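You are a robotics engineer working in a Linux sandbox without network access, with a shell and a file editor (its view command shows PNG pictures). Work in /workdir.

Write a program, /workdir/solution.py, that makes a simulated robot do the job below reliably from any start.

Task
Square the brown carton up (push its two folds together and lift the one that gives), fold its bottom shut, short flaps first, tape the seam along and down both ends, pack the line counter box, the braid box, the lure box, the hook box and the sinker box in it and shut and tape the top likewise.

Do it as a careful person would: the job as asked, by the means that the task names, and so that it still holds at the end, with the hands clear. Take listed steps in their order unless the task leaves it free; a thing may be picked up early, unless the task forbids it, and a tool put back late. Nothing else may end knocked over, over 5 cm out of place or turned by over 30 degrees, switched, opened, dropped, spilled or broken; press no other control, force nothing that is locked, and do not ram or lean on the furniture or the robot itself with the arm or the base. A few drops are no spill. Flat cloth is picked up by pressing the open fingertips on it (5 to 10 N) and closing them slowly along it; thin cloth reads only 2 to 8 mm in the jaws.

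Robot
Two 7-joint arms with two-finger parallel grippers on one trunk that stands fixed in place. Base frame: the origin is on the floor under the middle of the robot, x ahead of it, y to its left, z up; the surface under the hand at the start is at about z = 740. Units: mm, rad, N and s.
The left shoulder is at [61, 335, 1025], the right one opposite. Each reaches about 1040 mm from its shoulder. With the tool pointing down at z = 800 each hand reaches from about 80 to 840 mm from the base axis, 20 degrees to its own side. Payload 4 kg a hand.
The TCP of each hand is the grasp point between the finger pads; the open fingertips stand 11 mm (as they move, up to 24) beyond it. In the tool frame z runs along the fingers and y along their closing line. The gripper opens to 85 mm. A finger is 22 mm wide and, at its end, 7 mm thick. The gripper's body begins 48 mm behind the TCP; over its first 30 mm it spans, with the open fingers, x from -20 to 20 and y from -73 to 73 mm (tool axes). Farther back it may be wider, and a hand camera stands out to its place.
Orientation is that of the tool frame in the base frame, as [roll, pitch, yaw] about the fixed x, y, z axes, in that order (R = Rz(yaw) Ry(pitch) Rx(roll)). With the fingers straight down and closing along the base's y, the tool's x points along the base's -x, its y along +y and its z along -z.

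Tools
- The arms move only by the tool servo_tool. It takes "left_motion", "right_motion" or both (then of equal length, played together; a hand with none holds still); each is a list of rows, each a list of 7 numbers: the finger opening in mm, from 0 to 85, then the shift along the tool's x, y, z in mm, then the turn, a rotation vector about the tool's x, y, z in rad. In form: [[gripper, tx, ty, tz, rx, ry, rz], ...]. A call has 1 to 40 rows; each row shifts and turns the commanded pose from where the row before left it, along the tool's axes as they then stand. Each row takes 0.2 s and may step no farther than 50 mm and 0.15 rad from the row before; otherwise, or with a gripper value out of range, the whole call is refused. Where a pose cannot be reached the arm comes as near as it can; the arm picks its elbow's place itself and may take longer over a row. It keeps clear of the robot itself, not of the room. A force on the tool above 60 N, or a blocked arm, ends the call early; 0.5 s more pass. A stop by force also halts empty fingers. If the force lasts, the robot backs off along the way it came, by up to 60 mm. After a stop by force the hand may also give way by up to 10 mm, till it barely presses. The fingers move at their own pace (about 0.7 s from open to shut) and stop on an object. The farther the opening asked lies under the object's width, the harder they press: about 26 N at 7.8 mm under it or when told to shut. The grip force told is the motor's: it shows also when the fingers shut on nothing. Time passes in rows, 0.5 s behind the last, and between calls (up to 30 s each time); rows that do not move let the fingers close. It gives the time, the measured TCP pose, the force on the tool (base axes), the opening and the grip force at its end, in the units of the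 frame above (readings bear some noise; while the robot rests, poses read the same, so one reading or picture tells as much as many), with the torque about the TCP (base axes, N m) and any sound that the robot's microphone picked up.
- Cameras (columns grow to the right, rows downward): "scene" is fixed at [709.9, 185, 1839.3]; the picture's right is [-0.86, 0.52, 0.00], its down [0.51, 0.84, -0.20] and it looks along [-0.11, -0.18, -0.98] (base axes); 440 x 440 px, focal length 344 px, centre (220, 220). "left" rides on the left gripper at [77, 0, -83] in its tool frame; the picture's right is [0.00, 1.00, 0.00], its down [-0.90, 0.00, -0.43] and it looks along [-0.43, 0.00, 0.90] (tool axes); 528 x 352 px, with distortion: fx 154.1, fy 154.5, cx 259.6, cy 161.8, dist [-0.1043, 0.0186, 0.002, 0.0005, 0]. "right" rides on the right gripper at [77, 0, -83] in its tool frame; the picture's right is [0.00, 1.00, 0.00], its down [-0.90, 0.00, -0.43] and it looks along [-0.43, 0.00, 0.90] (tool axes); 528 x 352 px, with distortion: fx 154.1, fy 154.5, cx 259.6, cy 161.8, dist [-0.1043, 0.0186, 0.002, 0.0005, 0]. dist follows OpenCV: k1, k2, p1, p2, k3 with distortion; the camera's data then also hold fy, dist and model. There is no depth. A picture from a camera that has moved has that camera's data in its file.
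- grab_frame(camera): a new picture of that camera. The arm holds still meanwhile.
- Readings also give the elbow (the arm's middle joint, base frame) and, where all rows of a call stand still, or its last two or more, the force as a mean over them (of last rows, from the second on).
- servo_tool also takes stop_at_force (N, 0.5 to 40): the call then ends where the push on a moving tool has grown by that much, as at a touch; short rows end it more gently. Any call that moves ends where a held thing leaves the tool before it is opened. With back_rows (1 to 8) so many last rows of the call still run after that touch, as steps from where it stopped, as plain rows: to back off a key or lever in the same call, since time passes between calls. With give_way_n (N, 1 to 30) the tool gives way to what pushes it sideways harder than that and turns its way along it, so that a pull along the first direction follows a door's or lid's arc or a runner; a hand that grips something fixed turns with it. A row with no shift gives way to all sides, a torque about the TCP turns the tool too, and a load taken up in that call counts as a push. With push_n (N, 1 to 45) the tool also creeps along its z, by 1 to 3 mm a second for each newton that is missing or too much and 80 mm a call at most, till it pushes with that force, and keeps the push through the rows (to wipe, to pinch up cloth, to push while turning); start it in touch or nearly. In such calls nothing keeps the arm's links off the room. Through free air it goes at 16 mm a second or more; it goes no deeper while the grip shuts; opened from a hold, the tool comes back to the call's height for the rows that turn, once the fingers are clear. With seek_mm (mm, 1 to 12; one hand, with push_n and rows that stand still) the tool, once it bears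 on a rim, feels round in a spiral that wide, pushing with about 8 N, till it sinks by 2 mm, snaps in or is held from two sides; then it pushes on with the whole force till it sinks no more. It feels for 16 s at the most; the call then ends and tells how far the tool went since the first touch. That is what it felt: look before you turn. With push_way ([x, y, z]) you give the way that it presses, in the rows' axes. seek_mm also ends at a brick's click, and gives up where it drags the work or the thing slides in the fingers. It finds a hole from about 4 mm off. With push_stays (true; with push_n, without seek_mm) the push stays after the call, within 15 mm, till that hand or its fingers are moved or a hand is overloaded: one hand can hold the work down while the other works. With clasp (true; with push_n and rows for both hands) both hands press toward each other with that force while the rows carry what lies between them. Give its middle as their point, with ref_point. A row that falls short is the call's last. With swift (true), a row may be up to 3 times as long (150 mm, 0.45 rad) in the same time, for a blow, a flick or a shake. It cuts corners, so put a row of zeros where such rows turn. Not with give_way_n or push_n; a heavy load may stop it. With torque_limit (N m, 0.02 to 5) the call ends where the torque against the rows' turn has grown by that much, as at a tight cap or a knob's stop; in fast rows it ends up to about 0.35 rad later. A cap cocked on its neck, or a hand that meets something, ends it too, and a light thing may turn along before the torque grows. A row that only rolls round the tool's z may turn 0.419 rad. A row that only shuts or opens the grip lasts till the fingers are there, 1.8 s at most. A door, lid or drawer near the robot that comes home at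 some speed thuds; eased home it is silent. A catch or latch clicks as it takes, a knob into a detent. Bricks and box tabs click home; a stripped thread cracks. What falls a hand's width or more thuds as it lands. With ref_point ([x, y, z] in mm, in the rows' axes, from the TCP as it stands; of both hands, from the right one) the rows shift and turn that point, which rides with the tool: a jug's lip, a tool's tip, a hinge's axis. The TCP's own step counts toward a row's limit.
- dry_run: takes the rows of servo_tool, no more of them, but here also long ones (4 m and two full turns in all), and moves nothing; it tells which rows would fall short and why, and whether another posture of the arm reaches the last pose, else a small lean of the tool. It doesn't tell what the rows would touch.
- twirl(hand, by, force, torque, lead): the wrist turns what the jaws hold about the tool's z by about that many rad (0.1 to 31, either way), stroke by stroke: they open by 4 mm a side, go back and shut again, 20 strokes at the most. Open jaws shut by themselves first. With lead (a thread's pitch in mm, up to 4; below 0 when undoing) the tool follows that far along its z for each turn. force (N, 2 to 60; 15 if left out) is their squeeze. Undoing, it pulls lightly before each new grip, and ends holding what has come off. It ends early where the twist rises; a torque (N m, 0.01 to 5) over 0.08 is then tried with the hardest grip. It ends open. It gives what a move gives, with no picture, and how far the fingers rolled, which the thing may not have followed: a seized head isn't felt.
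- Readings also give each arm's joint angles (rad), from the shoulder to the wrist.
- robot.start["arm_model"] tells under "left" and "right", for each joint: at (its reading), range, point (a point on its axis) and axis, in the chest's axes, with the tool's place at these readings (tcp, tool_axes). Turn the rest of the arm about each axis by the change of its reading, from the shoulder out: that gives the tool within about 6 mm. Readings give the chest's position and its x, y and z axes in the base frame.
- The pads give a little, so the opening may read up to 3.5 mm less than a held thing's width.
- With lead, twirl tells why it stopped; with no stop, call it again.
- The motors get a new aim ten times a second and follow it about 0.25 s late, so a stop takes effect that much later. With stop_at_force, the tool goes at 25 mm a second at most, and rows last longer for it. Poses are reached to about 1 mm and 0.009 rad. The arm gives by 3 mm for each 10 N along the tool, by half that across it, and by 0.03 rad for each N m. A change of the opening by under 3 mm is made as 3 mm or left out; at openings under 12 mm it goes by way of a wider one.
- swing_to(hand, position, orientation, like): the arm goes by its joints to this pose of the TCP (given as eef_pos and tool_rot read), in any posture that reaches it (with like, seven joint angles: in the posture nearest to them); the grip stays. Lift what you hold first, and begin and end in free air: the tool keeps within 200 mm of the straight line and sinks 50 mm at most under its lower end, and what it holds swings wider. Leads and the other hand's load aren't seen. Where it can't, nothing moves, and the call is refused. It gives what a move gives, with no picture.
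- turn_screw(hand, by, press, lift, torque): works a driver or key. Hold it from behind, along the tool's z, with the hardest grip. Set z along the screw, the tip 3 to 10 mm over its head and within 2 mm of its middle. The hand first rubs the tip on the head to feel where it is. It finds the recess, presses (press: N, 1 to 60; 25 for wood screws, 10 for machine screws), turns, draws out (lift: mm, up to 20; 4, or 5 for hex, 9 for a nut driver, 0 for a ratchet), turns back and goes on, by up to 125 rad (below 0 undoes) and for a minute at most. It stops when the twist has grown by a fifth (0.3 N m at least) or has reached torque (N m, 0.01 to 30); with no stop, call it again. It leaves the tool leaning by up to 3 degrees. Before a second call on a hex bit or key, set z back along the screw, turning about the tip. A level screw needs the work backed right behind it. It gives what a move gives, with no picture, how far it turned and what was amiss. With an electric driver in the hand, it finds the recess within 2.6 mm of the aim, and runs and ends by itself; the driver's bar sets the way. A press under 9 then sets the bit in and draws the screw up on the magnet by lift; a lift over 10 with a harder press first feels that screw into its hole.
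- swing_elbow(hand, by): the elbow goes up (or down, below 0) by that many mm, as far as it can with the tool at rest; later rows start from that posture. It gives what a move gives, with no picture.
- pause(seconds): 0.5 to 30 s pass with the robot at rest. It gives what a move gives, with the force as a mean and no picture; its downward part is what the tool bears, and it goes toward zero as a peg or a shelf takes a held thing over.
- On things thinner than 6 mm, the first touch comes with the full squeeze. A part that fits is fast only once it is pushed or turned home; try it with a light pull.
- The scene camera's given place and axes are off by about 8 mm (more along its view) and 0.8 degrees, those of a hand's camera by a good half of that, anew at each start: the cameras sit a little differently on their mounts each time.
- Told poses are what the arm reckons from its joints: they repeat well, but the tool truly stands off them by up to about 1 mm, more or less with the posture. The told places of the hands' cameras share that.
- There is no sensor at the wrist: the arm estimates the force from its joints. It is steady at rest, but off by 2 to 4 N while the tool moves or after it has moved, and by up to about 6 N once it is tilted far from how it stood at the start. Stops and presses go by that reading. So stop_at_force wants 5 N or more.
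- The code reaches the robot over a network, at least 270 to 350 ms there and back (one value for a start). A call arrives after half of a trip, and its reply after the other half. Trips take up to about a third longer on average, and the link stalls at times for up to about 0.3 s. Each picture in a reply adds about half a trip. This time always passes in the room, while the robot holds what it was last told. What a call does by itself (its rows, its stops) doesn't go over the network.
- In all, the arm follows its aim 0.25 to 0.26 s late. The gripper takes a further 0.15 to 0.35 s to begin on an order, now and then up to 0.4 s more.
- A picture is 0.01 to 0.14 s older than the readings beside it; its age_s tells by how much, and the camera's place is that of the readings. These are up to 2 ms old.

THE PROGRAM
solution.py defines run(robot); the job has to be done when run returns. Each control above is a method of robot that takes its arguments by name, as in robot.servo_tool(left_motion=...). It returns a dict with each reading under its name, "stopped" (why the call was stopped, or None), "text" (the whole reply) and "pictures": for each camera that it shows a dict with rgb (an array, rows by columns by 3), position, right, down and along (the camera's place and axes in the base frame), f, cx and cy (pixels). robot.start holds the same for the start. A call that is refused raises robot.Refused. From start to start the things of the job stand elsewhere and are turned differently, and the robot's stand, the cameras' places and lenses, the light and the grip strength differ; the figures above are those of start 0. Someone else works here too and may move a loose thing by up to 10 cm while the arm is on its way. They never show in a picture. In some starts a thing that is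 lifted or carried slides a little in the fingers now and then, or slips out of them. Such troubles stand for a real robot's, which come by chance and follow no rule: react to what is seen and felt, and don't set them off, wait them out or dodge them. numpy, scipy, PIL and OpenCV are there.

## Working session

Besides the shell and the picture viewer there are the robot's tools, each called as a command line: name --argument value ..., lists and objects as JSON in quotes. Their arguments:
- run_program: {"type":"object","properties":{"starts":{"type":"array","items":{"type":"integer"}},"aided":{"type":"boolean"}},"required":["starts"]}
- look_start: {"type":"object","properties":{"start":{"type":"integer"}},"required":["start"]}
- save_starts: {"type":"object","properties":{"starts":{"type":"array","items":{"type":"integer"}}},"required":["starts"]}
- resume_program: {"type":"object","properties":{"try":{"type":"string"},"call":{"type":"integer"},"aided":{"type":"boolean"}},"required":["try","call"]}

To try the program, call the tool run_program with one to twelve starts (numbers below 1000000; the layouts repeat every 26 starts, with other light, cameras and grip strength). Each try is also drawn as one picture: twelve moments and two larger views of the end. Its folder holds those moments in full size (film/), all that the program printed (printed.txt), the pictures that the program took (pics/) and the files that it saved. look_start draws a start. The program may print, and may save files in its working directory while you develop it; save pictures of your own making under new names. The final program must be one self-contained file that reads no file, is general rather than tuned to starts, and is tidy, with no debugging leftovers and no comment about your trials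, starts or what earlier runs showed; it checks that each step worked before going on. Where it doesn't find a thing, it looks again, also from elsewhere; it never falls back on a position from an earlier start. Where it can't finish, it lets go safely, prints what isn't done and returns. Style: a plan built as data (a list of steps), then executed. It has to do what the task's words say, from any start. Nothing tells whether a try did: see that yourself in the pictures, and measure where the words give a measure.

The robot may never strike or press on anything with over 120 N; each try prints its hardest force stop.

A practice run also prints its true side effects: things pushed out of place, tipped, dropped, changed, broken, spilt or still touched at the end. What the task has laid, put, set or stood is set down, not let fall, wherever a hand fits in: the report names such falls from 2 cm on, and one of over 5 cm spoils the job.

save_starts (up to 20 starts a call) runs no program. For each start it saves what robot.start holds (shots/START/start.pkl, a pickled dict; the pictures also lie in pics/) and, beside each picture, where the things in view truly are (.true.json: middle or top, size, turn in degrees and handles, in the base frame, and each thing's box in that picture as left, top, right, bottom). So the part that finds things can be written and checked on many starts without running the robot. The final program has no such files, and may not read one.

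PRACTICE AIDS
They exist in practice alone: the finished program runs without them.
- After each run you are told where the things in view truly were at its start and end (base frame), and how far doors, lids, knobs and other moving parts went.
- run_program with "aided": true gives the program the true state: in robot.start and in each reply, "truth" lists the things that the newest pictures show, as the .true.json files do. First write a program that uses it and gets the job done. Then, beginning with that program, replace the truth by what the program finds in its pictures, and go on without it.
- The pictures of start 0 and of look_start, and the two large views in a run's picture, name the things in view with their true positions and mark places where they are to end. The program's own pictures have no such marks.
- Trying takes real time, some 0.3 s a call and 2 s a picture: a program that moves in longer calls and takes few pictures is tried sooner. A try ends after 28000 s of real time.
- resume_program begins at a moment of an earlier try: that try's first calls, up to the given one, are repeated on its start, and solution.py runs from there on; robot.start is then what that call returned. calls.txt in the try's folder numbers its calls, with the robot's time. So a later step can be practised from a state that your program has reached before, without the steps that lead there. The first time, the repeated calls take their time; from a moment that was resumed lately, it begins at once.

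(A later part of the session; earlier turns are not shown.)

```bash
cd /workdir && cat src/30_things* src/40_sight*
```

```text
# ---------------------------------------------------------------- the things of the job

class Thing:
    """A shape whose state begins with x, y, z, yaw and two tilts, all taken from its anchor."""
    paint = None              # hue, how far it may differ, and the least vividness and brightness
    label = 0.0               # how far white speaks for it
    colour_weights = (0.4, -0.25)   # of its colour on it and beside it, against its edges
    breadth = 16              # of a patch of its colour
    farthest = 1300           # from the robot's axis
    turns = range(0, 180, 12)  # yaws worth trying

    def __init__(self, name, state, spread):
        self.name, self.state, self.spread = name, vec(*state), vec(*spread)
        self.anchor = np.eye(4)

    def place(self):
        x, y, z, yaw, *tilt = self.state[:6]
        return self.anchor @ upright(x, y, z, yaw) @ pose(rotation=from_rotvec(np.radians([*tilt, 0])))

    def put(self, M):
        """Take it to stand level at this pose."""
        self.anchor, self.state[:6] = np.eye(4), (*M[:3, 3], yaw_of(M), 0, 0)

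    def hold(self, M):
        """Take it to be held at this pose."""
        self.anchor, self.state[:6] = M, 0

    def bulk(self):
        return self.blocks()

    def coloured(self):
        return self.blocks()

    def rings(self):
        """Segments of round edges."""
        return np.empty((0, 2, 3))


class Box(Thing):
    label, farthest = 0.7, 830

    def __init__(self, name, size, paint):
        super().__init__(name, (0, 0, TABLE + size[2] / 2, 0, 0, 0), (20, 20, 0, 20, 0, 0))
        self.size, self.paint = vec(*size), paint

    def blocks(self):
        return [(self.place(), self.size / 2)]


class Gun(Thing):
    """The tape gun on its side: x runs from the handle to the nose, and the origin is in the roll's middle."""
    paint, breadth, turns = (4, 10, 0.6, 165), 24, range(0, 360, 6)
    ROLLER = vec(105, -59.5, 0)

    def __init__(self):
        super().__init__('tape gun', (0, 0, TABLE + 29, 0, 0, 0), (20, 20, 0, 20, 0, 0))

    def blocks(self):
        return [block(self.place(), (-188, -62), (-41, -19), (-16, 16))]

    def coloured(self):
        return self.blocks() + [block(self.place(), (-32, 32), (-32, 32), (22, 24))]

    def bulk(self):
        M = self.place()
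        return self.blocks() + [block(M, (-54, 54), (-54, 54), (-29, 26)), block(M, (-62, 118), (-72, -20), (-29, 28))]

    def rings(self):
        around = np.column_stack([cos(np.arange(0, 361, 15)), sin(np.arange(0, 361, 15)), np.zeros(25)])
        circles = [apply(self.place(), around * radius + 24 * Z) for radius in (37, 54)]
        return np.concatenate([np.stack([points[:-1], points[1:]], axis=1) for points in circles])


class Carton(Thing):
    """The carton: x runs along its long walls and z along its tube.

    After the pose its state holds the angle between the walls, then how far the flaps at +x, +y, -x and -y
    are folded, first the four towards +z.  While it lies, the pose is that of the middle of the flat sheet:
    a point that stays in the lower long wall.
    """
    paint, breadth, turns = (36, 4, 0.55, 40), 80, range(-45, 135, 4)
    colour_weights = (0, -0.1)
    BOARD, FLAP = 4, 76
    LENGTH, WIDTH = 220, 150
    HINGE = (47, 51)          # height of the short and the long flaps' hinges over the middle

    def __init__(self):
        super().__init__('carton', (0, 0, TABLE + 4, 0, 0, 0, 2) + (0,) * 8, (20, 20, 0, 20) + (0,) * 11)
        self.lying = True

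    @property
    def angle(self):
        return self.state[6]

    @property
    def flaps(self):
        return self.state[7:11]

    def middle(self):
        if not self.lying:
            return self.place()
        return self.place() @ pose(self.WIDTH / 2 * vec(1 - cos(self.angle), 0, sin(self.angle)), turn(X, -90))

    def blocks(self):
        K, across = self.middle(), vec(cos(self.angle), sin(self.angle), 0)
        parts = []
        for side in range(4):
            sign, long = (1 if side < 2 else -1), side % 2
            along, out = (X, Y) if long else (across, np.cross(across, Z))
            half = (self.WIDTH, self.LENGTH)[long] / 2
            centre = sign * (self.WIDTH / 2 * across if long else self.LENGTH / 2 * X)
            wall = K @ pose(centre + sign * out * self.BOARD / 2, frame(Z, sign * out))
            parts.append((wall, vec(self.BOARD / 2, half, self.HINGE[long])))
            for up, folded in ((1, self.state[7 + side]), (-1, self.state[11 + side])):
                hinge = wall @ pose(up * self.HINGE[long] * Z, turn(Y, -up * folded))
                parts.append((hinge @ pose(up * self.FLAP / 2 * Z), vec(self.BOARD / 2, half - 2.5, self.FLAP / 2)))
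        return parts


# ---------------------------------------------------------------- sight

MOUNT_SPREAD = {'scene': vec(6, 6, 12, 0.6, 0.6, 0.6), 'left': vec(3, 3, 5, 0.4, 0.4, 0.4),
                'right': vec(3, 3, 5, 0.4, 0.4, 0.4)}
EDGES = np.array([[np.roll((end, a, b), k) for end in (-1, 1)] for k in range(3) for a in (-1, 1) for b in (-1, 1)])
FACES = np.array([np.roll((a, b, side), k) for k in range(3) for side in (-1, 1)
                  for a in (-0.7, 0, 0.7) for b in (-0.7, 0, 0.7)])


def first_hit(origin, ways, blocks):
    """After how many lengths of each way a ray from the origin first meets a block."""
    first = np.full(len(ways), np.inf)
    for M, half in blocks:
        start, step = (origin - M[:3, 3]) @ M[:3, :3], 1 / (ways @ M[:3, :3] + 1e-12)
        a, b = (-half - start) * step, (half - start) * step
        near, far = np.minimum(a, b).max(1), np.maximum(a, b).min(1)
        first = np.where((near < far) & (near > 0), np.minimum(first, near), first)
    return first


def sample(image, pixels, how=cv2.INTER_LINEAR):
    """The image's values at pixels; 0 outside it."""
    flat = np.clip(pixels, -9, 9999).astype(np.float32).reshape(-1, 2)
    padded = np.pad(flat, ((0, 256 - len(flat) % 256), (0, 0))).reshape(-1, 256, 2)
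    values = cv2.remap(image, padded, None, how).reshape(padded.size // 2, -1)[:len(flat)]
    return values.reshape(pixels.shape[:-1] + image.shape[2:])


def blur(image, sigma):
    return cv2.GaussianBlur(image.astype(np.float32), (0, 0), sigma)


def wires(thing):
    """All edges of a thing as segments."""
    return np.concatenate([apply(M, EDGES * half) for M, half in thing.blocks()] + [thing.rings()])


class View:
    """One picture, with the camera's place and the parts that the arms hide."""

    def __init__(self, camera, picture, mounts, arms):
        self.camera, self.mounts = camera, mounts
        self.told = pose(picture['position'], frame(vec(*picture['along']), vec(*picture['right'])))
        self.focus = vec(picture['f'], picture.get('fy', picture['f']))
        self.centre = vec(picture['cx'], picture['cy']) - 0.5
        self.warp = vec(*picture.get('dist', (0,) * 5))
        self.rgb = blur(picture['rgb'], 0.6)
        red, green, blue = logs = np.log(blur(self.rgb, 0.6) + 10).transpose(2, 0, 1)
        self.hue = np.degrees(np.arctan2(3 ** 0.5 * (green - blue), 2 * red - green - blue))
        self.vivid = np.ptp(logs, axis=0)
        tones = self.rgb @ np.float32([[0.33, 1.2, 0], [0.34, -1.2, 1.2], [0.33, 0, -1.2]])
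        light = blur(tones[..., 0], 2)[..., None] + 25
        self.slopes = [cv2.Sobel(tones, -1, *way, scale=1 / 8) / light for way in ((1, 0), (0, 1))]
        rows, columns = np.mgrid[:len(red):4, :len(red[0]):4]
        depth = first_hit(self.place()[:3, 3], self.rays(np.dstack([columns, rows]) + 1.5).reshape(-1, 3), arms)
        depth = cv2.erode(np.minimum(depth, 9999).reshape(rows.shape).astype(np.float32), np.ones((3, 3)))
        self.free = np.pad(depth.repeat(4, 0).repeat(4, 1)[4:len(red) - 4, 4:len(red[0]) - 4], 4)
        self.ridges = None

    def place(self):
        mount = self.mounts[self.camera]
        return self.told @ pose(mount[:3], from_rotvec(np.radians(mount[3:])))

    def bend(self, flat):
        k1, k2, p1, p2, k3 = self.warp
        x, y = flat[..., 0], flat[..., 1]
        r = x * x + y * y
        gain = 1 + r * (k1 + r * (k2 + r * k3)) + 2 * (p1 * y + p2 * x)
        return np.stack([x * gain + p2 * r, y * gain + p1 * r], axis=-1)

    def pixels(self, points):
        seen = apply(inverse(self.place()), points)
        flat = np.clip(seen[..., :2] / np.maximum(seen[..., 2:], 1), -4, 4)
        return self.centre + self.focus * self.bend(flat)

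    def rays(self, pixels):
        flat = bent = (pixels - self.centre) / self.focus
        for _ in range(12):
            flat = flat + 0.7 * np.clip(bent - self.bend(flat), -0.3, 0.3)
        ways = np.concatenate([flat, np.ones_like(flat[..., :1])], axis=-1)
        return ways / np.linalg.norm(ways, axis=-1, keepdims=True) @ self.place()[:3, :3].T

    def shows(self, points, blocks=()):
        """Which points are in the picture and hidden neither by an arm nor by blocks."""
        eye = self.place()[:3, 3]
        ways = points - eye
        before_arms = sample(self.free, self.pixels(points), cv2.INTER_NEAREST) > np.linalg.norm(ways, axis=-1)
        slim = [(M, half - 0.7) for M, half in blocks]
        return before_arms & (first_hit(eye, ways.reshape(-1, 3), slim) > 1).reshape(before_arms.shape)

    def painted(self, paint, label=0.0):
        """How well each pixel fits a colour, from 0 to 1; white counts as much as label says."""
        hue, spread, vivid, bright = paint
        off = (self.hue - hue + 180) % 360 - 180
        fits = np.clip(1.6 - np.abs(off) / spread, 0, 1) * np.clip(5 * self.vivid / vivid - 4, 0, 1)
        fits *= np.clip(3 * self.rgb.max(axis=2) / bright - 2, 0, 1)
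        return np.maximum(fits, label * np.clip((self.rgb.min(axis=2) - 125) / 40, 0, 1)).astype(np.float32)

    def ridge_maps(self):
        """For eight directions, how much more an edge shows near each pixel than around it."""
        if self.ridges is None:
            steep = [np.linalg.norm(cos(a) * self.slopes[0] + sin(a) * self.slopes[1], axis=-1)
                     for a in np.arange(8) * 22.5]
            clear = [np.maximum(steep[k] - steep[k - 4], 0) for k in range(8)]
            clear = [value / (value + 0.05) for value in clear]
            self.ridges = [blur(value, 1.2) - blur(value, 5) for value in clear]
        return self.ridges

    def edge_spots(self, thing, others=(), spacing=5):
        """Spots on the edges of a thing that should show, as numbers of segments and shares of their length."""
        eye, segments, blocks = self.place()[:3, 3], wires(thing), thing.blocks()
        wanted = []
        for M, half in blocks:
            sides = EDGES.mean(axis=1)
            facing = ((sides * apply(inverse(M), eye) > half) & (sides != 0)).sum(axis=1)
            wanted += list((facing == 1) | ((facing == 2) & (half.min() > 3)))
        wanted = np.r_[wanted, np.ones(len(segments) - len(wanted))] * (np.linalg.norm(np.diff(segments, axis=1)[:, 0], axis=1) > 6)
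        length = np.linalg.norm(np.diff(self.pixels(segments), axis=1)[:, 0], axis=1)
        counts = (np.minimum(length / spacing + 0.5, 80 / spacing) * wanted).astype(int)
        number = np.repeat(np.arange(len(segments)), counts)
        share = np.concatenate([(np.arange(n) + 0.5) / n for n in counts])
        shown = self.shows(along(segments, number, share), blocks + list(others))
        return number[shown], share[shown]

    def normals(self, segments, number, share):
        step = self.pixels(along(segments, number, share + 0.01)) - self.pixels(along(segments, number, share))
        return step[:, ::-1] * (1, -1) / (np.linalg.norm(step, axis=1, keepdims=True) + 1e-9)

    def colour_spots(self, thing, others=()):
        """Points that should show a thing's colour, and points just beside it that should not."""
        blocks, eye = thing.coloured(), self.place()[:3, 3]
        inside = np.concatenate([apply(M, FACES * half) for M, half in blocks])
        beside = outline([(M, half + 8) for M, half in blocks], 5)
        beside = beside[np.isinf(first_hit(eye, beside - eye, [(M, half + 5) for M, half in blocks]))]
        return inside[self.shows(inside, blocks + list(others))], beside[self.shows(beside, others)]

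    def nearest_edges(self, pixels, normals, reach):
        """Along each normal: how far off the clearest edge within reach is, and how clear, from 0 to 1."""
        offsets = np.arange(-reach - 0.5, reach + 0.6, 0.5)
        spots = (pixels[:, None, None] + offsets[:, None, None] * normals[:, None, None]
                 + vec(-1.5, 0, 1.5)[:, None] * (normals[:, ::-1] * (1, -1))[:, None, None])
        steep = np.linalg.norm(sum(sample(slope, spots).mean(axis=2) * normals[:, k, None, None]
                                   for k, slope in enumerate(self.slopes)), axis=-1)
        before, here, after = steep[:, :-2], steep[:, 1:-1], steep[:, 2:]
        clear = here ** 2 / (here ** 2 + 0.03 ** 2) * ((here >= before) & (here > after))
        peak = offsets[1:-1] + 0.25 * (after - before) / np.maximum(2 * here - before - after, 1e-9)
        best = np.arange(len(pixels)), np.argmax(clear * here ** 0.3 * np.exp(-(offsets[1:-1] / reach) ** 2), axis=1)
        return np.clip(peak[best], -reach, reach), clear[best]


def along(segments, number, share):
    return segments[number, 0] + share[:, None] * (segments[number, 1] - segments[number, 0])


def search(thing, views, span, step, turns, others=(), angle=3):
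    """Shift a thing on a grid, and change one of its angles, to where its edges and its colour show best."""
    line = np.arange(-span, span + 0.1, step)
    grid = np.array([(x, y, 0) for x in line for y in line])
    shifts = (grid @ thing.anchor[:3, :3].T)[:, None]
    colours = [view.painted(thing.paint, thing.label) for view in views]
    first, best = thing.state.copy(), (-np.inf, None)
    for turned in turns:
        thing.state[angle] = first[angle] + turned
        segments, marks = wires(thing), np.zeros(len(shifts))
        for view, colour in zip(views, colours):
            number, share = view.edge_spots(thing, others, 6)
            normals, points = view.normals(segments, number, share), along(segments, number, share)
            direction = np.round(np.degrees(np.arctan2(normals[:, 1], normals[:, 0])) / 22.5).astype(int) % 8
            pixels = view.pixels(points + shifts)
            marks += sum(sample(ridge, pixels[:, direction == k]).sum(axis=1) for k, ridge in enumerate(view.ridge_maps()))
            for weight, spots in zip(thing.colour_weights, view.colour_spots(thing, others)):
                marks += weight * sample(colour, view.pixels(spots + shifts)).sum(axis=1)
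        if marks.max() > best[0]:
            best = marks.max(), thing.state + np.pad(grid[marks.argmax()], (0, len(first) - 3))
    thing.state = best[1]


def refine(things, views, others=(), reaches=(4, 3, 2, 1.5, 1.5), mounts=None):
    """Fit the states of things, and with mounts the cameras' too, to the edges in the pictures."""
    unknowns = [(thing.state, k, spread) for thing in things for k, spread in enumerate(thing.spread) if spread]
    unknowns += [(mounts[name], k, spread) for name in mounts or () for k, spread in enumerate(MOUNT_SPREAD[name])]
    spreads = np.array([spread for _, _, spread in unknowns])
    expected = np.array([values[k] for values, k, _ in unknowns])
    expected[len(unknowns) - 6 * len(mounts or ()):] = 0
    for reach in reaches:
        sights, aims, weights = [], [], []
        for thing in things:
            segments = wires(thing)
            rest = list(others) + [part for other in things if other is not thing for part in other.blocks()]
            for view in views:
                spots = view.edge_spots(thing, rest)
                normals, pixels = view.normals(segments, *spots), view.pixels(along(segments, *spots))
                offsets, clear = view.nearest_edges(pixels, normals, reach)
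                sights.append((thing, view, spots, normals))
                aims.append((pixels * normals).sum(axis=1) + offsets)
                weights.append(clear)

        def across():
            segments = {thing: wires(thing) for thing in things}
            return np.concatenate([(view.pixels(along(segments[thing], *spots)) * normals).sum(axis=1)
                                   for thing, view, spots, normals in sights])

        now, slopes = across(), []
        for values, k, spread in unknowns:
            values[k] += 0.01 * spread
            slopes.append((across() - now) / 0.01)
            values[k] -= 0.01 * spread
        J, misses, step = np.array(slopes).T, np.concatenate(aims) - now, np.zeros(len(unknowns))
        strayed = (np.array([values[k] for values, k, _ in unknowns]) - expected) / spreads
        for _ in range(5):
            weight = np.concatenate(weights) / (1 + ((misses - J @ step) / (0.3 * reach)) ** 2)
            step = np.linalg.solve(J.T @ (J * weight[:, None]) + np.eye(len(step)), J.T @ (weight * misses) - strayed)
        for (values, k, spread), change in zip(unknowns, step):
            values[k] += change * spread


def agreement(thing, views, others=()):
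    """The share of a thing's edges that the pictures bear out, and how much its colour stands out there."""
    segments, edges, colours = wires(thing), [np.zeros(6)], ([np.zeros(2)], [np.zeros(2)])
    for view in views:
        spots = view.edge_spots(thing, others)
        offsets, clear = view.nearest_edges(view.pixels(along(segments, *spots)), view.normals(segments, *spots), 2.5)
        edges.append(clear * np.exp(-offsets ** 2))
        colour = view.painted(thing.paint, thing.label)
        for values, spots in zip(colours, view.colour_spots(thing, others)):
            values.append(sample(colour, view.pixels(spots)))
    return np.concatenate(edges).mean(), np.concatenate(colours[0]).mean() - np.concatenate(colours[1]).mean()


def patches(thing, views, others=()):
    """Places on the table at which the pictures show most of a thing's colour, the likeliest first."""
    x, y = np.mgrid[150:1250:6.0, -550:750:6.0]
    points = np.dstack([x, y, np.full_like(x, thing.state[2] + 8)])
    shown = [view.shows(points, others) & (np.hypot(x, y) < thing.farthest) for view in views]
    colour = sum(sample(view.painted(thing.paint), view.pixels(points)) * mask for view, mask in zip(views, shown))
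    heat = blur(colour / (sum(shown) + 0.5), thing.breadth / 6)
    peaks = (heat == cv2.dilate(heat, np.ones((9, 9)))) & (heat > max(0.02, 0.2 * heat.max()))
    return points[peaks][np.argsort(-heat[peaks])][:5, :2]


def find(thing, views, others=()):
    """Look for a thing all over the table; gives the agreement at the best place."""
    first = thing.state.copy()
    best = (0, 0), first
    for patch in patches(thing, views, others):
        thing.state = np.r_[patch, first[2], 0, first[4:]]
        search(thing, views, 32 + thing.breadth // 3, 8, thing.turns, others)
        search(thing, views, 9, 3, range(-6, 7, 2), others)
        refine([thing], views, others)
        marks = agreement(thing, views, others)
        if sum(marks) > sum(best[0]):
            best = marks, thing.state
        if marks[0] > 0.55 and marks[1] > 0.45:
            break
    thing.state = best[1]
    return best[0]


def border(view, near, side, lengths, distances_off):
    """Where the wood of the table ends on one side of a place: a frame whose y points off the wood."""
    red, _, blue = np.log(blur(view.rgb, 0.6) + 8).transpose(2, 0, 1)
    warmth, best = np.minimum(red - blue, 0.45), (-1, None)
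    off, lengthwise = np.arange(distances_off[0] - 20, distances_off[1] + 20, 2.0), np.arange(*lengths, 6.0)
    for yaw in range(35, 56):
        M = upright(*near, TABLE, yaw)
        points = apply(M, np.dstack([*np.meshgrid(lengthwise, side * off), np.zeros((len(off), len(lengthwise)))]))
        warm, shown = sample(warmth, view.pixels(points)), view.shows(points)
        drop = sum(np.clip(warm[10 - k:-10 - k] - warm[10 + k:k - 10], -0.2, 0.2) for k in (2, 4, 8))
        shown = shown[2:-18] & shown[18:-2]
        marks = (drop * shown).sum(axis=1) / (shown.sum(axis=1) + 5)
        if marks.max() > best[0]:
            best = marks.max(), M @ upright(0, side * off[10 + marks.argmax()], 0, 90 - 90 * side)
    return best[1]
```

```bash
cd /workdir && cat src/50_job* src/60_square*
```

```text
# ---------------------------------------------------------------- what is known while the job goes on

BOXES = {'line counter box': ((85, 52, 40), (27, 7, 0.8, 150)),
         'braid box': ((75, 52, 36), (120, 45, 0.25, 70)),
         'lure box': ((110, 38, 28), (217, 25, 0.4, 110)),
         'hook box': ((66, 38, 24), (4, 11, 0.5, 175)),
         'sinker box': ((60, 44, 28), (54, 10, 0.6, 150))}
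ON_LEGS, ON_BOTTOM = TABLE + 126, TABLE + 52      # height of the carton's middle
TABLE_TOP = block(np.eye(4), (150, 1500), (-900, 900), (0, TABLE))
OVERHEAD = block(np.eye(4), (-500, 1500), (-900, 900), (1560, 2500))
TRIES = 3


class Job:
    def __init__(self, robot):
        self.robot = robot
        self.mounts = {camera: np.zeros(6) for camera in MOUNT_SPREAD}
        self.carton, self.gun = Carton(), Gun()
        self.boxes = {name: Box(name, *looks) for name, looks in BOXES.items()}
        self.packed, self.held, self.grasp = [], {}, {}      # a grasp is a held thing's pose in the tool frame
        self.edge = self.leaflet = self.gun_home = self.gun_rest = None
        self.arms = Arms(robot, self.obstacles)

    def things(self, *but):
        """Blocks of the things that are in no hand."""
        return [part for thing in (self.carton, self.gun, *self.boxes.values())
                if thing not in but and thing not in self.held.values() for part in thing.bulk()]

    def obstacles(self):
        if self.leaflet is None:
            return [(raised(TABLE_TOP[0], 150), TABLE_TOP[1]), OVERHEAD]
        return self.room() + self.things()

    def room(self):
        """The table, the space of the camera overhead, the sloping leaflet and the wall behind it."""
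        return [TABLE_TOP, OVERHEAD, block(self.leaflet @ pose(rotation=turn(X, 36)), (0, 700), (0, 300), (-200, 0)),
                block(self.leaflet, (-900, 1200), (260, 500), (0, 1200))]

    def take(self, *cameras):
        arms = self.arms.body('left') + self.arms.body('right')
        return [View(camera, self.robot.grab_frame(camera=camera)['pictures'][camera], self.mounts, arms)
                for camera in cameras or MOUNT_SPREAD]

    def stand_by(self, target, nearer=0, hands=HANDS):
        """Hands to where their cameras look at a place from either side."""
        for hand in hands:
            away = vec(-130 - nearer, (300 - nearer) * SIDE[hand], 330)
            self.arms.travel(hand, [camera_at(target + away, target)])

    def park(self, hand):
        """A hand out of the other's way, with its camera still on the carton."""
        self.arms.travel(hand, [camera_at(vec(380, 90 + 440 * SIDE[hand], 1130), vec(600, 90, TABLE))])

    def sight_carton(self, views, unknown):
        """Fit the carton to pictures; unknown gives the range of each angle that may have changed much."""
        carton, others = self.carton, self.things(self.carton, *self.packed)
        carton.spread[4:] = [0, 0, 5 * (carton.angle > 5 or 6 in unknown)] + [0] * 8 if carton.lying else \
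            [0.5, 0.5, 3] + [8] * 4 + [2 * (carton.state[11] < 45)] * 4
        first = carton.state.copy()
        for span, step, turns in ((18, 6, range(-6, 7, 3)), (120, 8, range(-32, 33, 4))):
            carton.state = first.copy()
            for _ in range(1 + bool(unknown)):
                search(carton, views, span, step, turns, others)
                for k, (low, high) in unknown.items():
                    search(carton, views, 12 * carton.lying, 6, np.arange(low, high + 1, 4) - carton.state[k], others, k)
                span, step, turns = 9, 3, range(-2, 3, 2)
            refine([carton], views, others)
            if agreement(carton, views, others)[0] > 0.3:
                return True
        carton.state = first
        return False

    def see_carton(self, unknown=(), hands=()):
        """Look at the carton; the named hands are free to go and look.  Gives its middle, level."""
        for attempt in range(TRIES):
            self.stand_by(self.carton.middle()[:3, 3], 70 * attempt, hands)
            if self.sight_carton(self.take(), dict(unknown)):
                return upright(*self.carton.middle()[:3, 3], self.carton.state[3])
        raise Trouble('the carton is not to be seen')

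    def sight(self, thing, views):
        """Fit a thing on the table to pictures: near its last place, else anywhere."""
        others, first = self.things(thing, *self.packed), thing.state.copy()
        search(thing, views, 12, 3, range(-6, 7, 3), others)
        refine([thing], views, others)
        edges, colour = agreement(thing, views, others)
        if edges < 0.5 or colour < 0.15:
            edges, colour = find(thing, views, others)
        if edges < 0.45 or colour < 0.15:
            thing.state = first
            return False
        return True

    def see(self, thing, hands):
        """Look at a thing on the table, if need be from elsewhere too."""
        for attempt in range(TRIES + 1):
            if attempt:
                self.stand_by(thing.place()[:3, 3] * (0.8 if thing is self.gun else 1, 1, 1), 70 * (attempt - 1), hands)
            if self.sight(thing, self.take('scene', *hands)):
                return thing.place()
        raise Trouble('the %s is not to be seen' % thing.name)

    def pick(self, hand, thing):
        self.held[hand], self.grasp[hand] = thing, inverse(self.arms.pose(hand)) @ thing.place()
        self.arms.load[hand] = [(inverse(self.arms.pose(hand)) @ M, half) for M, half in thing.bulk()]

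    def let_go(self, hand, opening):
        self.held.pop(hand, None)
        self.arms.load[hand] = ()
        self.arms.grip(**{hand: opening})

    def least_lean(self, hand, make, leans, spare=8):
        """The first of these leans at which the poses made with it are all within reach."""
        room = [self.arms.chain[hand].spare_reach(*make(lean)) for lean in leans]
        return leans[int(np.argmax(np.minimum(room, spare)))]

    def best_spot(self, height, works, gun_fetched):
        """Where the carton best stands: on the table, off the other things, and in reach for the works.

        Each work is a hand and the poses that it has to take, in the carton's frame.
        """
        loose = outline([part for box in self.boxes.values() if box not in self.packed for part in box.blocks()], 5)
        hand = self.gun.place() @ GUN_GRASP
        wrist = hand[:3, 3] - WRIST * hand[:3, 2]
        arm = np.vstack([np.linspace(hand[:3, 3], wrist, 8), np.linspace(wrist, self.arms.chain['left'].shoulder, 14)])
        places = np.array([(x, y, height) for x in range(440, 760, 10) for y in range(-60, 300, 10)], float)
        best = -np.inf, None
        for yaw in range(75, 111, 5):
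            R = turn(Z, yaw)

            def outside(points, half):
                out = np.abs((points - places[:, None]) @ R) - half
                return (np.linalg.norm(np.maximum(out, 0), axis=2) + np.minimum(out.max(axis=2), 0)).min(axis=1)

            corners = places[:, None] + np.array([(114 * a, 79 * b, 0) for a in (1, -1) for b in (1, -1)]) @ R.T
            rooms = [-apply(inverse(self.edge), corners)[..., 1].max(axis=1) - 12,
                     -apply(inverse(self.leaflet), corners)[..., 1].max(axis=1) - 30,
                     outside(loose, (114, 79, 200)) - 40, outside(arm, (114, 79, gun_fetched)) - 55]
            for hand, poses in works:
                wrists = places[:, None] + np.array([M[:3, 3] - WRIST * M[:3, 2] for M in poses]) @ R.T
                stretch = np.linalg.norm(wrists - self.arms.chain[hand].shoulder, axis=2)
                rooms.append(np.minimum(720 - stretch, stretch - 290).min(axis=1))
            marks = sum(np.minimum(room, 25) + 3 * np.minimum(room, 0) for room in rooms)
            marks -= abs(yaw - 90) / 4 + np.linalg.norm(places[:, :2] - (580, 100), axis=1) / 50
            if marks.max() > best[0]:
                best = marks.max(), pose(places[marks.argmax()], R)
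        return best[1]


def look_round(job):
    """Find everything, and from several sides, which also tells how the cameras sit on their mounts."""
    carton, gun, arms = job.carton, job.gun, job.arms
    for attempt in range(TRIES):
        job.stand_by(vec(600, 60, TABLE + 40), 70 * attempt)
        views = job.take()
        find(carton, views[:1])
        refine([carton], views, reaches=(7, 5, 4, 3, 2), mounts=job.mounts)
        if agreement(carton, views)[0] > 0.4:
            break
    else:
        raise Trouble('the flat carton is not to be seen')
    middle, near = apply(carton.place(), [(0, 0, 0), (-230, -60, 0)])
    sights = {'left': [(vec(640, 330, 1090), vec(1000, 120, TABLE), Z), (middle + (-40, 30, 330), middle, X),
                       (middle + (-100, 20, 280), middle - 30 * X, Y)],
              'right': [(near + (20, -30, 330), near, X), (near + (0, -60, 270), near + 40 * X, -Y)]}
    for hand in HANDS:
        back = arms.aim[hand]
        for place, target, up in sights[hand]:
            arms.travel(hand, [camera_at(place, target, up)])
            views += job.take(hand)
        arms.travel(hand, [back])
    refine([carton], views, reaches=(6, 4, 3, 2, 1.5), mounts=job.mounts)
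    found = [carton]
    for thing in (gun, *job.boxes.values()):
        if find(thing, views, [part for other in found for part in other.bulk()])[0] > 0.4:
            found.append(thing)
    for _ in range(2):
        refine(found, views, mounts=job.mounts)
    job.edge = border(views[0], middle[:2], 1, (-200, 350), (90, 330))
    job.leaflet = border(views[0], middle[:2], -1, (-130, 130), (130, 480))
    for thing in (gun, *job.boxes.values()):
        if thing not in found:
            thing.state[:2] = (900, 100) if thing is gun else near[:2]
            job.see(thing, HANDS)
    job.leaflet = job.leaflet @ pose((apply(inverse(job.leaflet), gun.place()[:3, 3])[0] + 130, 0, 0))
    job.gun_home = gun.place()


# ---------------------------------------------------------------- squaring the carton up
# The flat carton's frame has its origin on the table under the near fold, and x points to the far fold.

def flat_frame(carton):
    return carton.place() @ pose((-185, 0, -Carton.BOARD))


def near_finger(C, x, z):
    return C @ hand_at(vec(x, 0, z), DOWN, (11, 0, 20))


def far_finger(C, x, z, lean=0):
    return C @ hand_at(vec(x, 0, z + max(lean, 0) / 5), turn(Y, lean) @ DOWN, (-11, 0, 20))


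def cage(C, angle, depth=0, back=0):
    """The open right hand astride the upper near corner of the lying carton, whose walls meet at this angle."""
    opening, lean = 55, 25
    R = frame(vec(sin(lean), 0, -cos(lean)), -Y)
    z = 8 + 150 * sin(angle) - opening * sin(lean) - depth
    if angle > 90 - lean:
        x = 150 - (4 + (z - 4) * cos(angle)) / sin(angle)
    else:
        x = 147 - 150 * cos(angle) + (4 + 150 * sin(angle) - z) * sin(lean) / cos(lean)
    return C @ hand_at(vec(x - back, 0, z), R, (0, -np.sign(R[0, 1]) * opening / 2, tip(opening)))


def room_to_square(job, C, others):
    """By how much the tightest of the needs of squaring is met, were the flat carton at C."""
    taken = [block(C, (-26, 400), (-33, 33), (-50, 200)), block(C, (0, 370), (-127, 127), (-50, 200))]
    left, right = (job.arms.chain[hand] for hand in HANDS)
    return min(distances(others, taken).min() - 6,
               left.spare_reach(far_finger(C, 380, 3, -6), far_finger(C, 263, 6, 14), far_finger(C, 246, 6, 22)) - 6,
               right.spare_reach(cage(C, 135), near_finger(C, 0, 160)) - 6,
               -apply(inverse(job.edge) @ C, [(0, 51, 0), (390, 51, 0)])[:, 1].max() - 15,
               -apply(inverse(job.leaflet) @ C, [(0, -127, 0), (370, -127, 0)])[:, 1].max() - 10)


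def slide_flat(job):
    """Slide the flat carton under two fingertips until both folds are free and in reach."""
    arms = job.arms
    shoves = sorted(itertools.product(range(-180, 91, 10), range(-100, 181, 10), range(-20, 46, 5)),
                    key=lambda shove: np.hypot(*shove[:2]) + 2.5 * abs(shove[2]))
    for _ in range(TRIES):
        C, others = flat_frame(job.carton), outline(job.things(job.carton), 9)
        if room_to_square(job, C, others) > -3:
            return
        best = -np.inf, C
        for x, y, turned in shoves:
            goal = C @ upright(185 + x, y, 0, turned) @ pose((-185, 0, 0))
            room = room_to_square(job, goal, others)
            if room > best[0] + 0.5 and all(distances(others, [block(between(C, goal, share), (0, 370), (-127, 127),
                                                                     (-50, 200))]).min() > 0 for share in (0.25, 0.5, 0.75)):
                best = room, goal
            if best[0] > 4:
                break
        if best[0] < room_to_square(job, C, others) + 3:
            return
        stations = [between(C, best[1], share) for share in np.linspace(0, 1, 7)]
        ways = {}
        for hand, x in (('left', 280), ('right', 50)):
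            toward = unit((arms.chain[hand].shoulder - apply(C, (x, 0, 0)))[:2] @ C[:2, :2])

            def press(lean):
                R = frame(-vec(*toward * sin(lean), cos(lean)), X)
                return [station @ hand_on(vec(x, 0, 5.5), Z, R) for station in stations]

            ways[hand] = press(job.least_lean(hand, press, (12, 20, 28, 36, 44), 15))
            arms.opening[hand] = 0
            arms.travel(hand, [raised(ways[hand][0], 70)] + ways[hand])
        job.see_carton()
        if apart(flat_frame(job.carton), C)[0] < 12:
            arms.move(**{hand: raised(way[0], 15) for hand, way in ways.items()})
            arms.move(**{hand: way[0] for hand, way in ways.items()}, speed=20, rest=1)
            arms.go(**ways, speed=40, spin=10, rest=1)
            arms.move(**{hand: raised(arms.aim[hand], 80) for hand in HANDS})
            job.carton.put(best[1] @ pose((185, 0, Carton.BOARD)))
        job.see_carton(hands=HANDS)


def pop_open(job, harder):
    """Push the two folds together and lift the near one, which gives."""
    arms, carton = job.arms, job.carton
    arms.opening.update(left=50, right=50)
    for _ in range(TRIES):
        C = flat_frame(carton)
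        lean = job.least_lean('left', lambda lean: [far_finger(C, 380, 3, lean), far_finger(C, 380, 60, lean)], (0, -3, -6, -9), 5)
        arms.travel('left', [far_finger(C, 380, 60, lean), far_finger(C, 378, 3, lean), far_finger(C, 246, 6, 22)])
        arms.travel('right', [near_finger(C, -6, 90), near_finger(C, -6, 3), cage(C, 30, -60, 15), cage(C, 135)])
        job.see_carton()
        if max(apart(flat_frame(carton), C)) < 10:
            break
        slide_flat(job)
    C = flat_frame(carton)

    def squeeze(far, near, z, **how):
        arms.move(left=far_finger(C, far, z, lean), right=near_finger(C, near, z), **how)

    def lift(angles):
        arms.move(left=[far_finger(C, 234 + 150 * cos(a), 6, max(lean, a - 62)) for a in angles],
                  right=[near_finger(C, 8, 150 * sin(a) - 8) for a in angles], speed=40, rest=2)

    squeeze(378, -6, 45)
    squeeze(378, -6, 3, speed=50)
    squeeze(366, 10, 3, speed=20)
    squeeze(366, 12, 23, speed=20)
    squeeze(354 - harder, 24 + harder, 23, speed=10, rest=2)
    lift((25, 35))
    carton.state[6] = 35
    if job.sight_carton(job.take(), {6: (3, 47)}) and carton.angle > 25:
        lift((45, 55, 65, 78, 60, 45, 35, 25))
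        arms.move(right=[near_finger(C, 0, 70), near_finger(C, 0, 160)], left=far_finger(C, 378, 6, lean))
        carton.state[6] = 26
    else:
        squeeze(366, 10, 3, speed=20)
        squeeze(378, -6, 3, speed=20)
        squeeze(378, -6, 60)
        carton.state[6] = 2


def overbend(job):
    """Push the walls well past the square and keep them there, so that they spring back to the square."""
    arms, carton = job.arms, job.carton
    C, first = flat_frame(carton), min(carton.angle, 88)
    lean = job.least_lean('left', lambda lean: [far_finger(C, 378, 6, lean)], (0, -3, -6, -9), 5)
    angles = np.linspace(first, 90, 8)
    drawn = 150 * (cos(first) - cos(angles))
    behind = [far_finger(C, 372 - shift, 6, max(lean, a - 68)) for a, shift in zip(angles, drawn)]
    astride = [cage(C, a, -1, shift) for a, shift in zip(angles, drawn)]
    arms.opening.update(left=50, right=55)
    if apart(arms.aim['left'], behind[0])[0] > 30:
        arms.travel('left', [behind[0] @ pose((8, 0, -90))] + behind)
    arms.travel('right', [cage(C, first, -60, 15)] + astride + [cage(C, 135, 0, drawn[-1])])
    arms.move(left=behind[0] @ pose((4, 0, 0)), right=cage(C, first, -3, 10), speed=100)
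    arms.move(left=behind, right=astride, speed=40, rest=1)
    arms.move(right=cage(C, 90, 6, drawn[-1]), speed=15, rest=1)
    C = C @ pose((1.5 - drawn[-1], 0, 0))
    arms.move(left=[far_finger(C, 390, 6, 20), far_finger(C, 470, 30, 0), far_finger(C, 500, 200, -20)])
    arms.move(right=[cage(C, *step) for step in ((95, 5), (100, 4), (110, 2), (120, 1), (137, 1))], speed=30)
    arms.wait(30)
    arms.move(right=[cage(C, a, -4) for a in (120, 110, 100, 90)] + [cage(C, 90, -10, 10), cage(C, 90, -80, 20)], speed=50)
    carton.put(C @ pose((185, 0, Carton.BOARD)))
    carton.state[6] = 88


def square_up(job):
    for attempt in range(2 * TRIES):
        if job.carton.angle < 12:
            pop_open(job, min(4 * attempt, 12))
            job.see_carton({6: (2, 50)})
        else:
            overbend(job)
            job.see_carton({6: (30, 98)}, HANDS)
        if job.carton.angle > 85:
            return
    raise Trouble('the carton does not stay square')


LEG_PINCH = pose((0, -77, 103), frame(vec(-sin(30), 0, -cos(30)), -X))


def stand_up(job):
    """Pinch the upper long flap of the bottom and stand the carton on its top flaps."""
    arms, carton = job.arms, job.carton
    W = job.best_spot(ON_LEGS + 2, [('left', [raised(LEG_PINCH, 20)]), *closing_works()], 60)
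    for _ in range(TRIES):
        K = carton.middle()
        carried = [pose((*between(K, W, share)[:2, 3], height), between(K, W, share)[:3, :3]) @ LEG_PINCH
                   for share, height in ((0, 890), (0.25, 925), (0.5, 935), (0.75, 920), (1, 885))]
        pinch = K @ LEG_PINCH
        arms.opening['left'] = 50
        arms.travel('left', [pinch @ pose((0, 0, -100)), pinch, *carried, W @ LEG_PINCH])
        job.see_carton()
        if apart(carton.middle(), K)[0] > 10:
            continue
        arms.move(left=carton.middle() @ LEG_PINCH, rest=1)
        arms.grip(left=0)
        job.pick('left', carton)
        arms.move(left=carried, speed=80, spin=22, rest=1)
        arms.move(left=W @ LEG_PINCH, speed=30, rest=2)
        job.let_go('left', 40)
        carton.lying = False
        carton.put(raised(W, -2))
        arms.move(left=W @ LEG_PINCH @ pose((0, 0, -60)))
        job.see_carton(hands=HANDS)
        return
    raise Trouble('the carton does not keep still')
```

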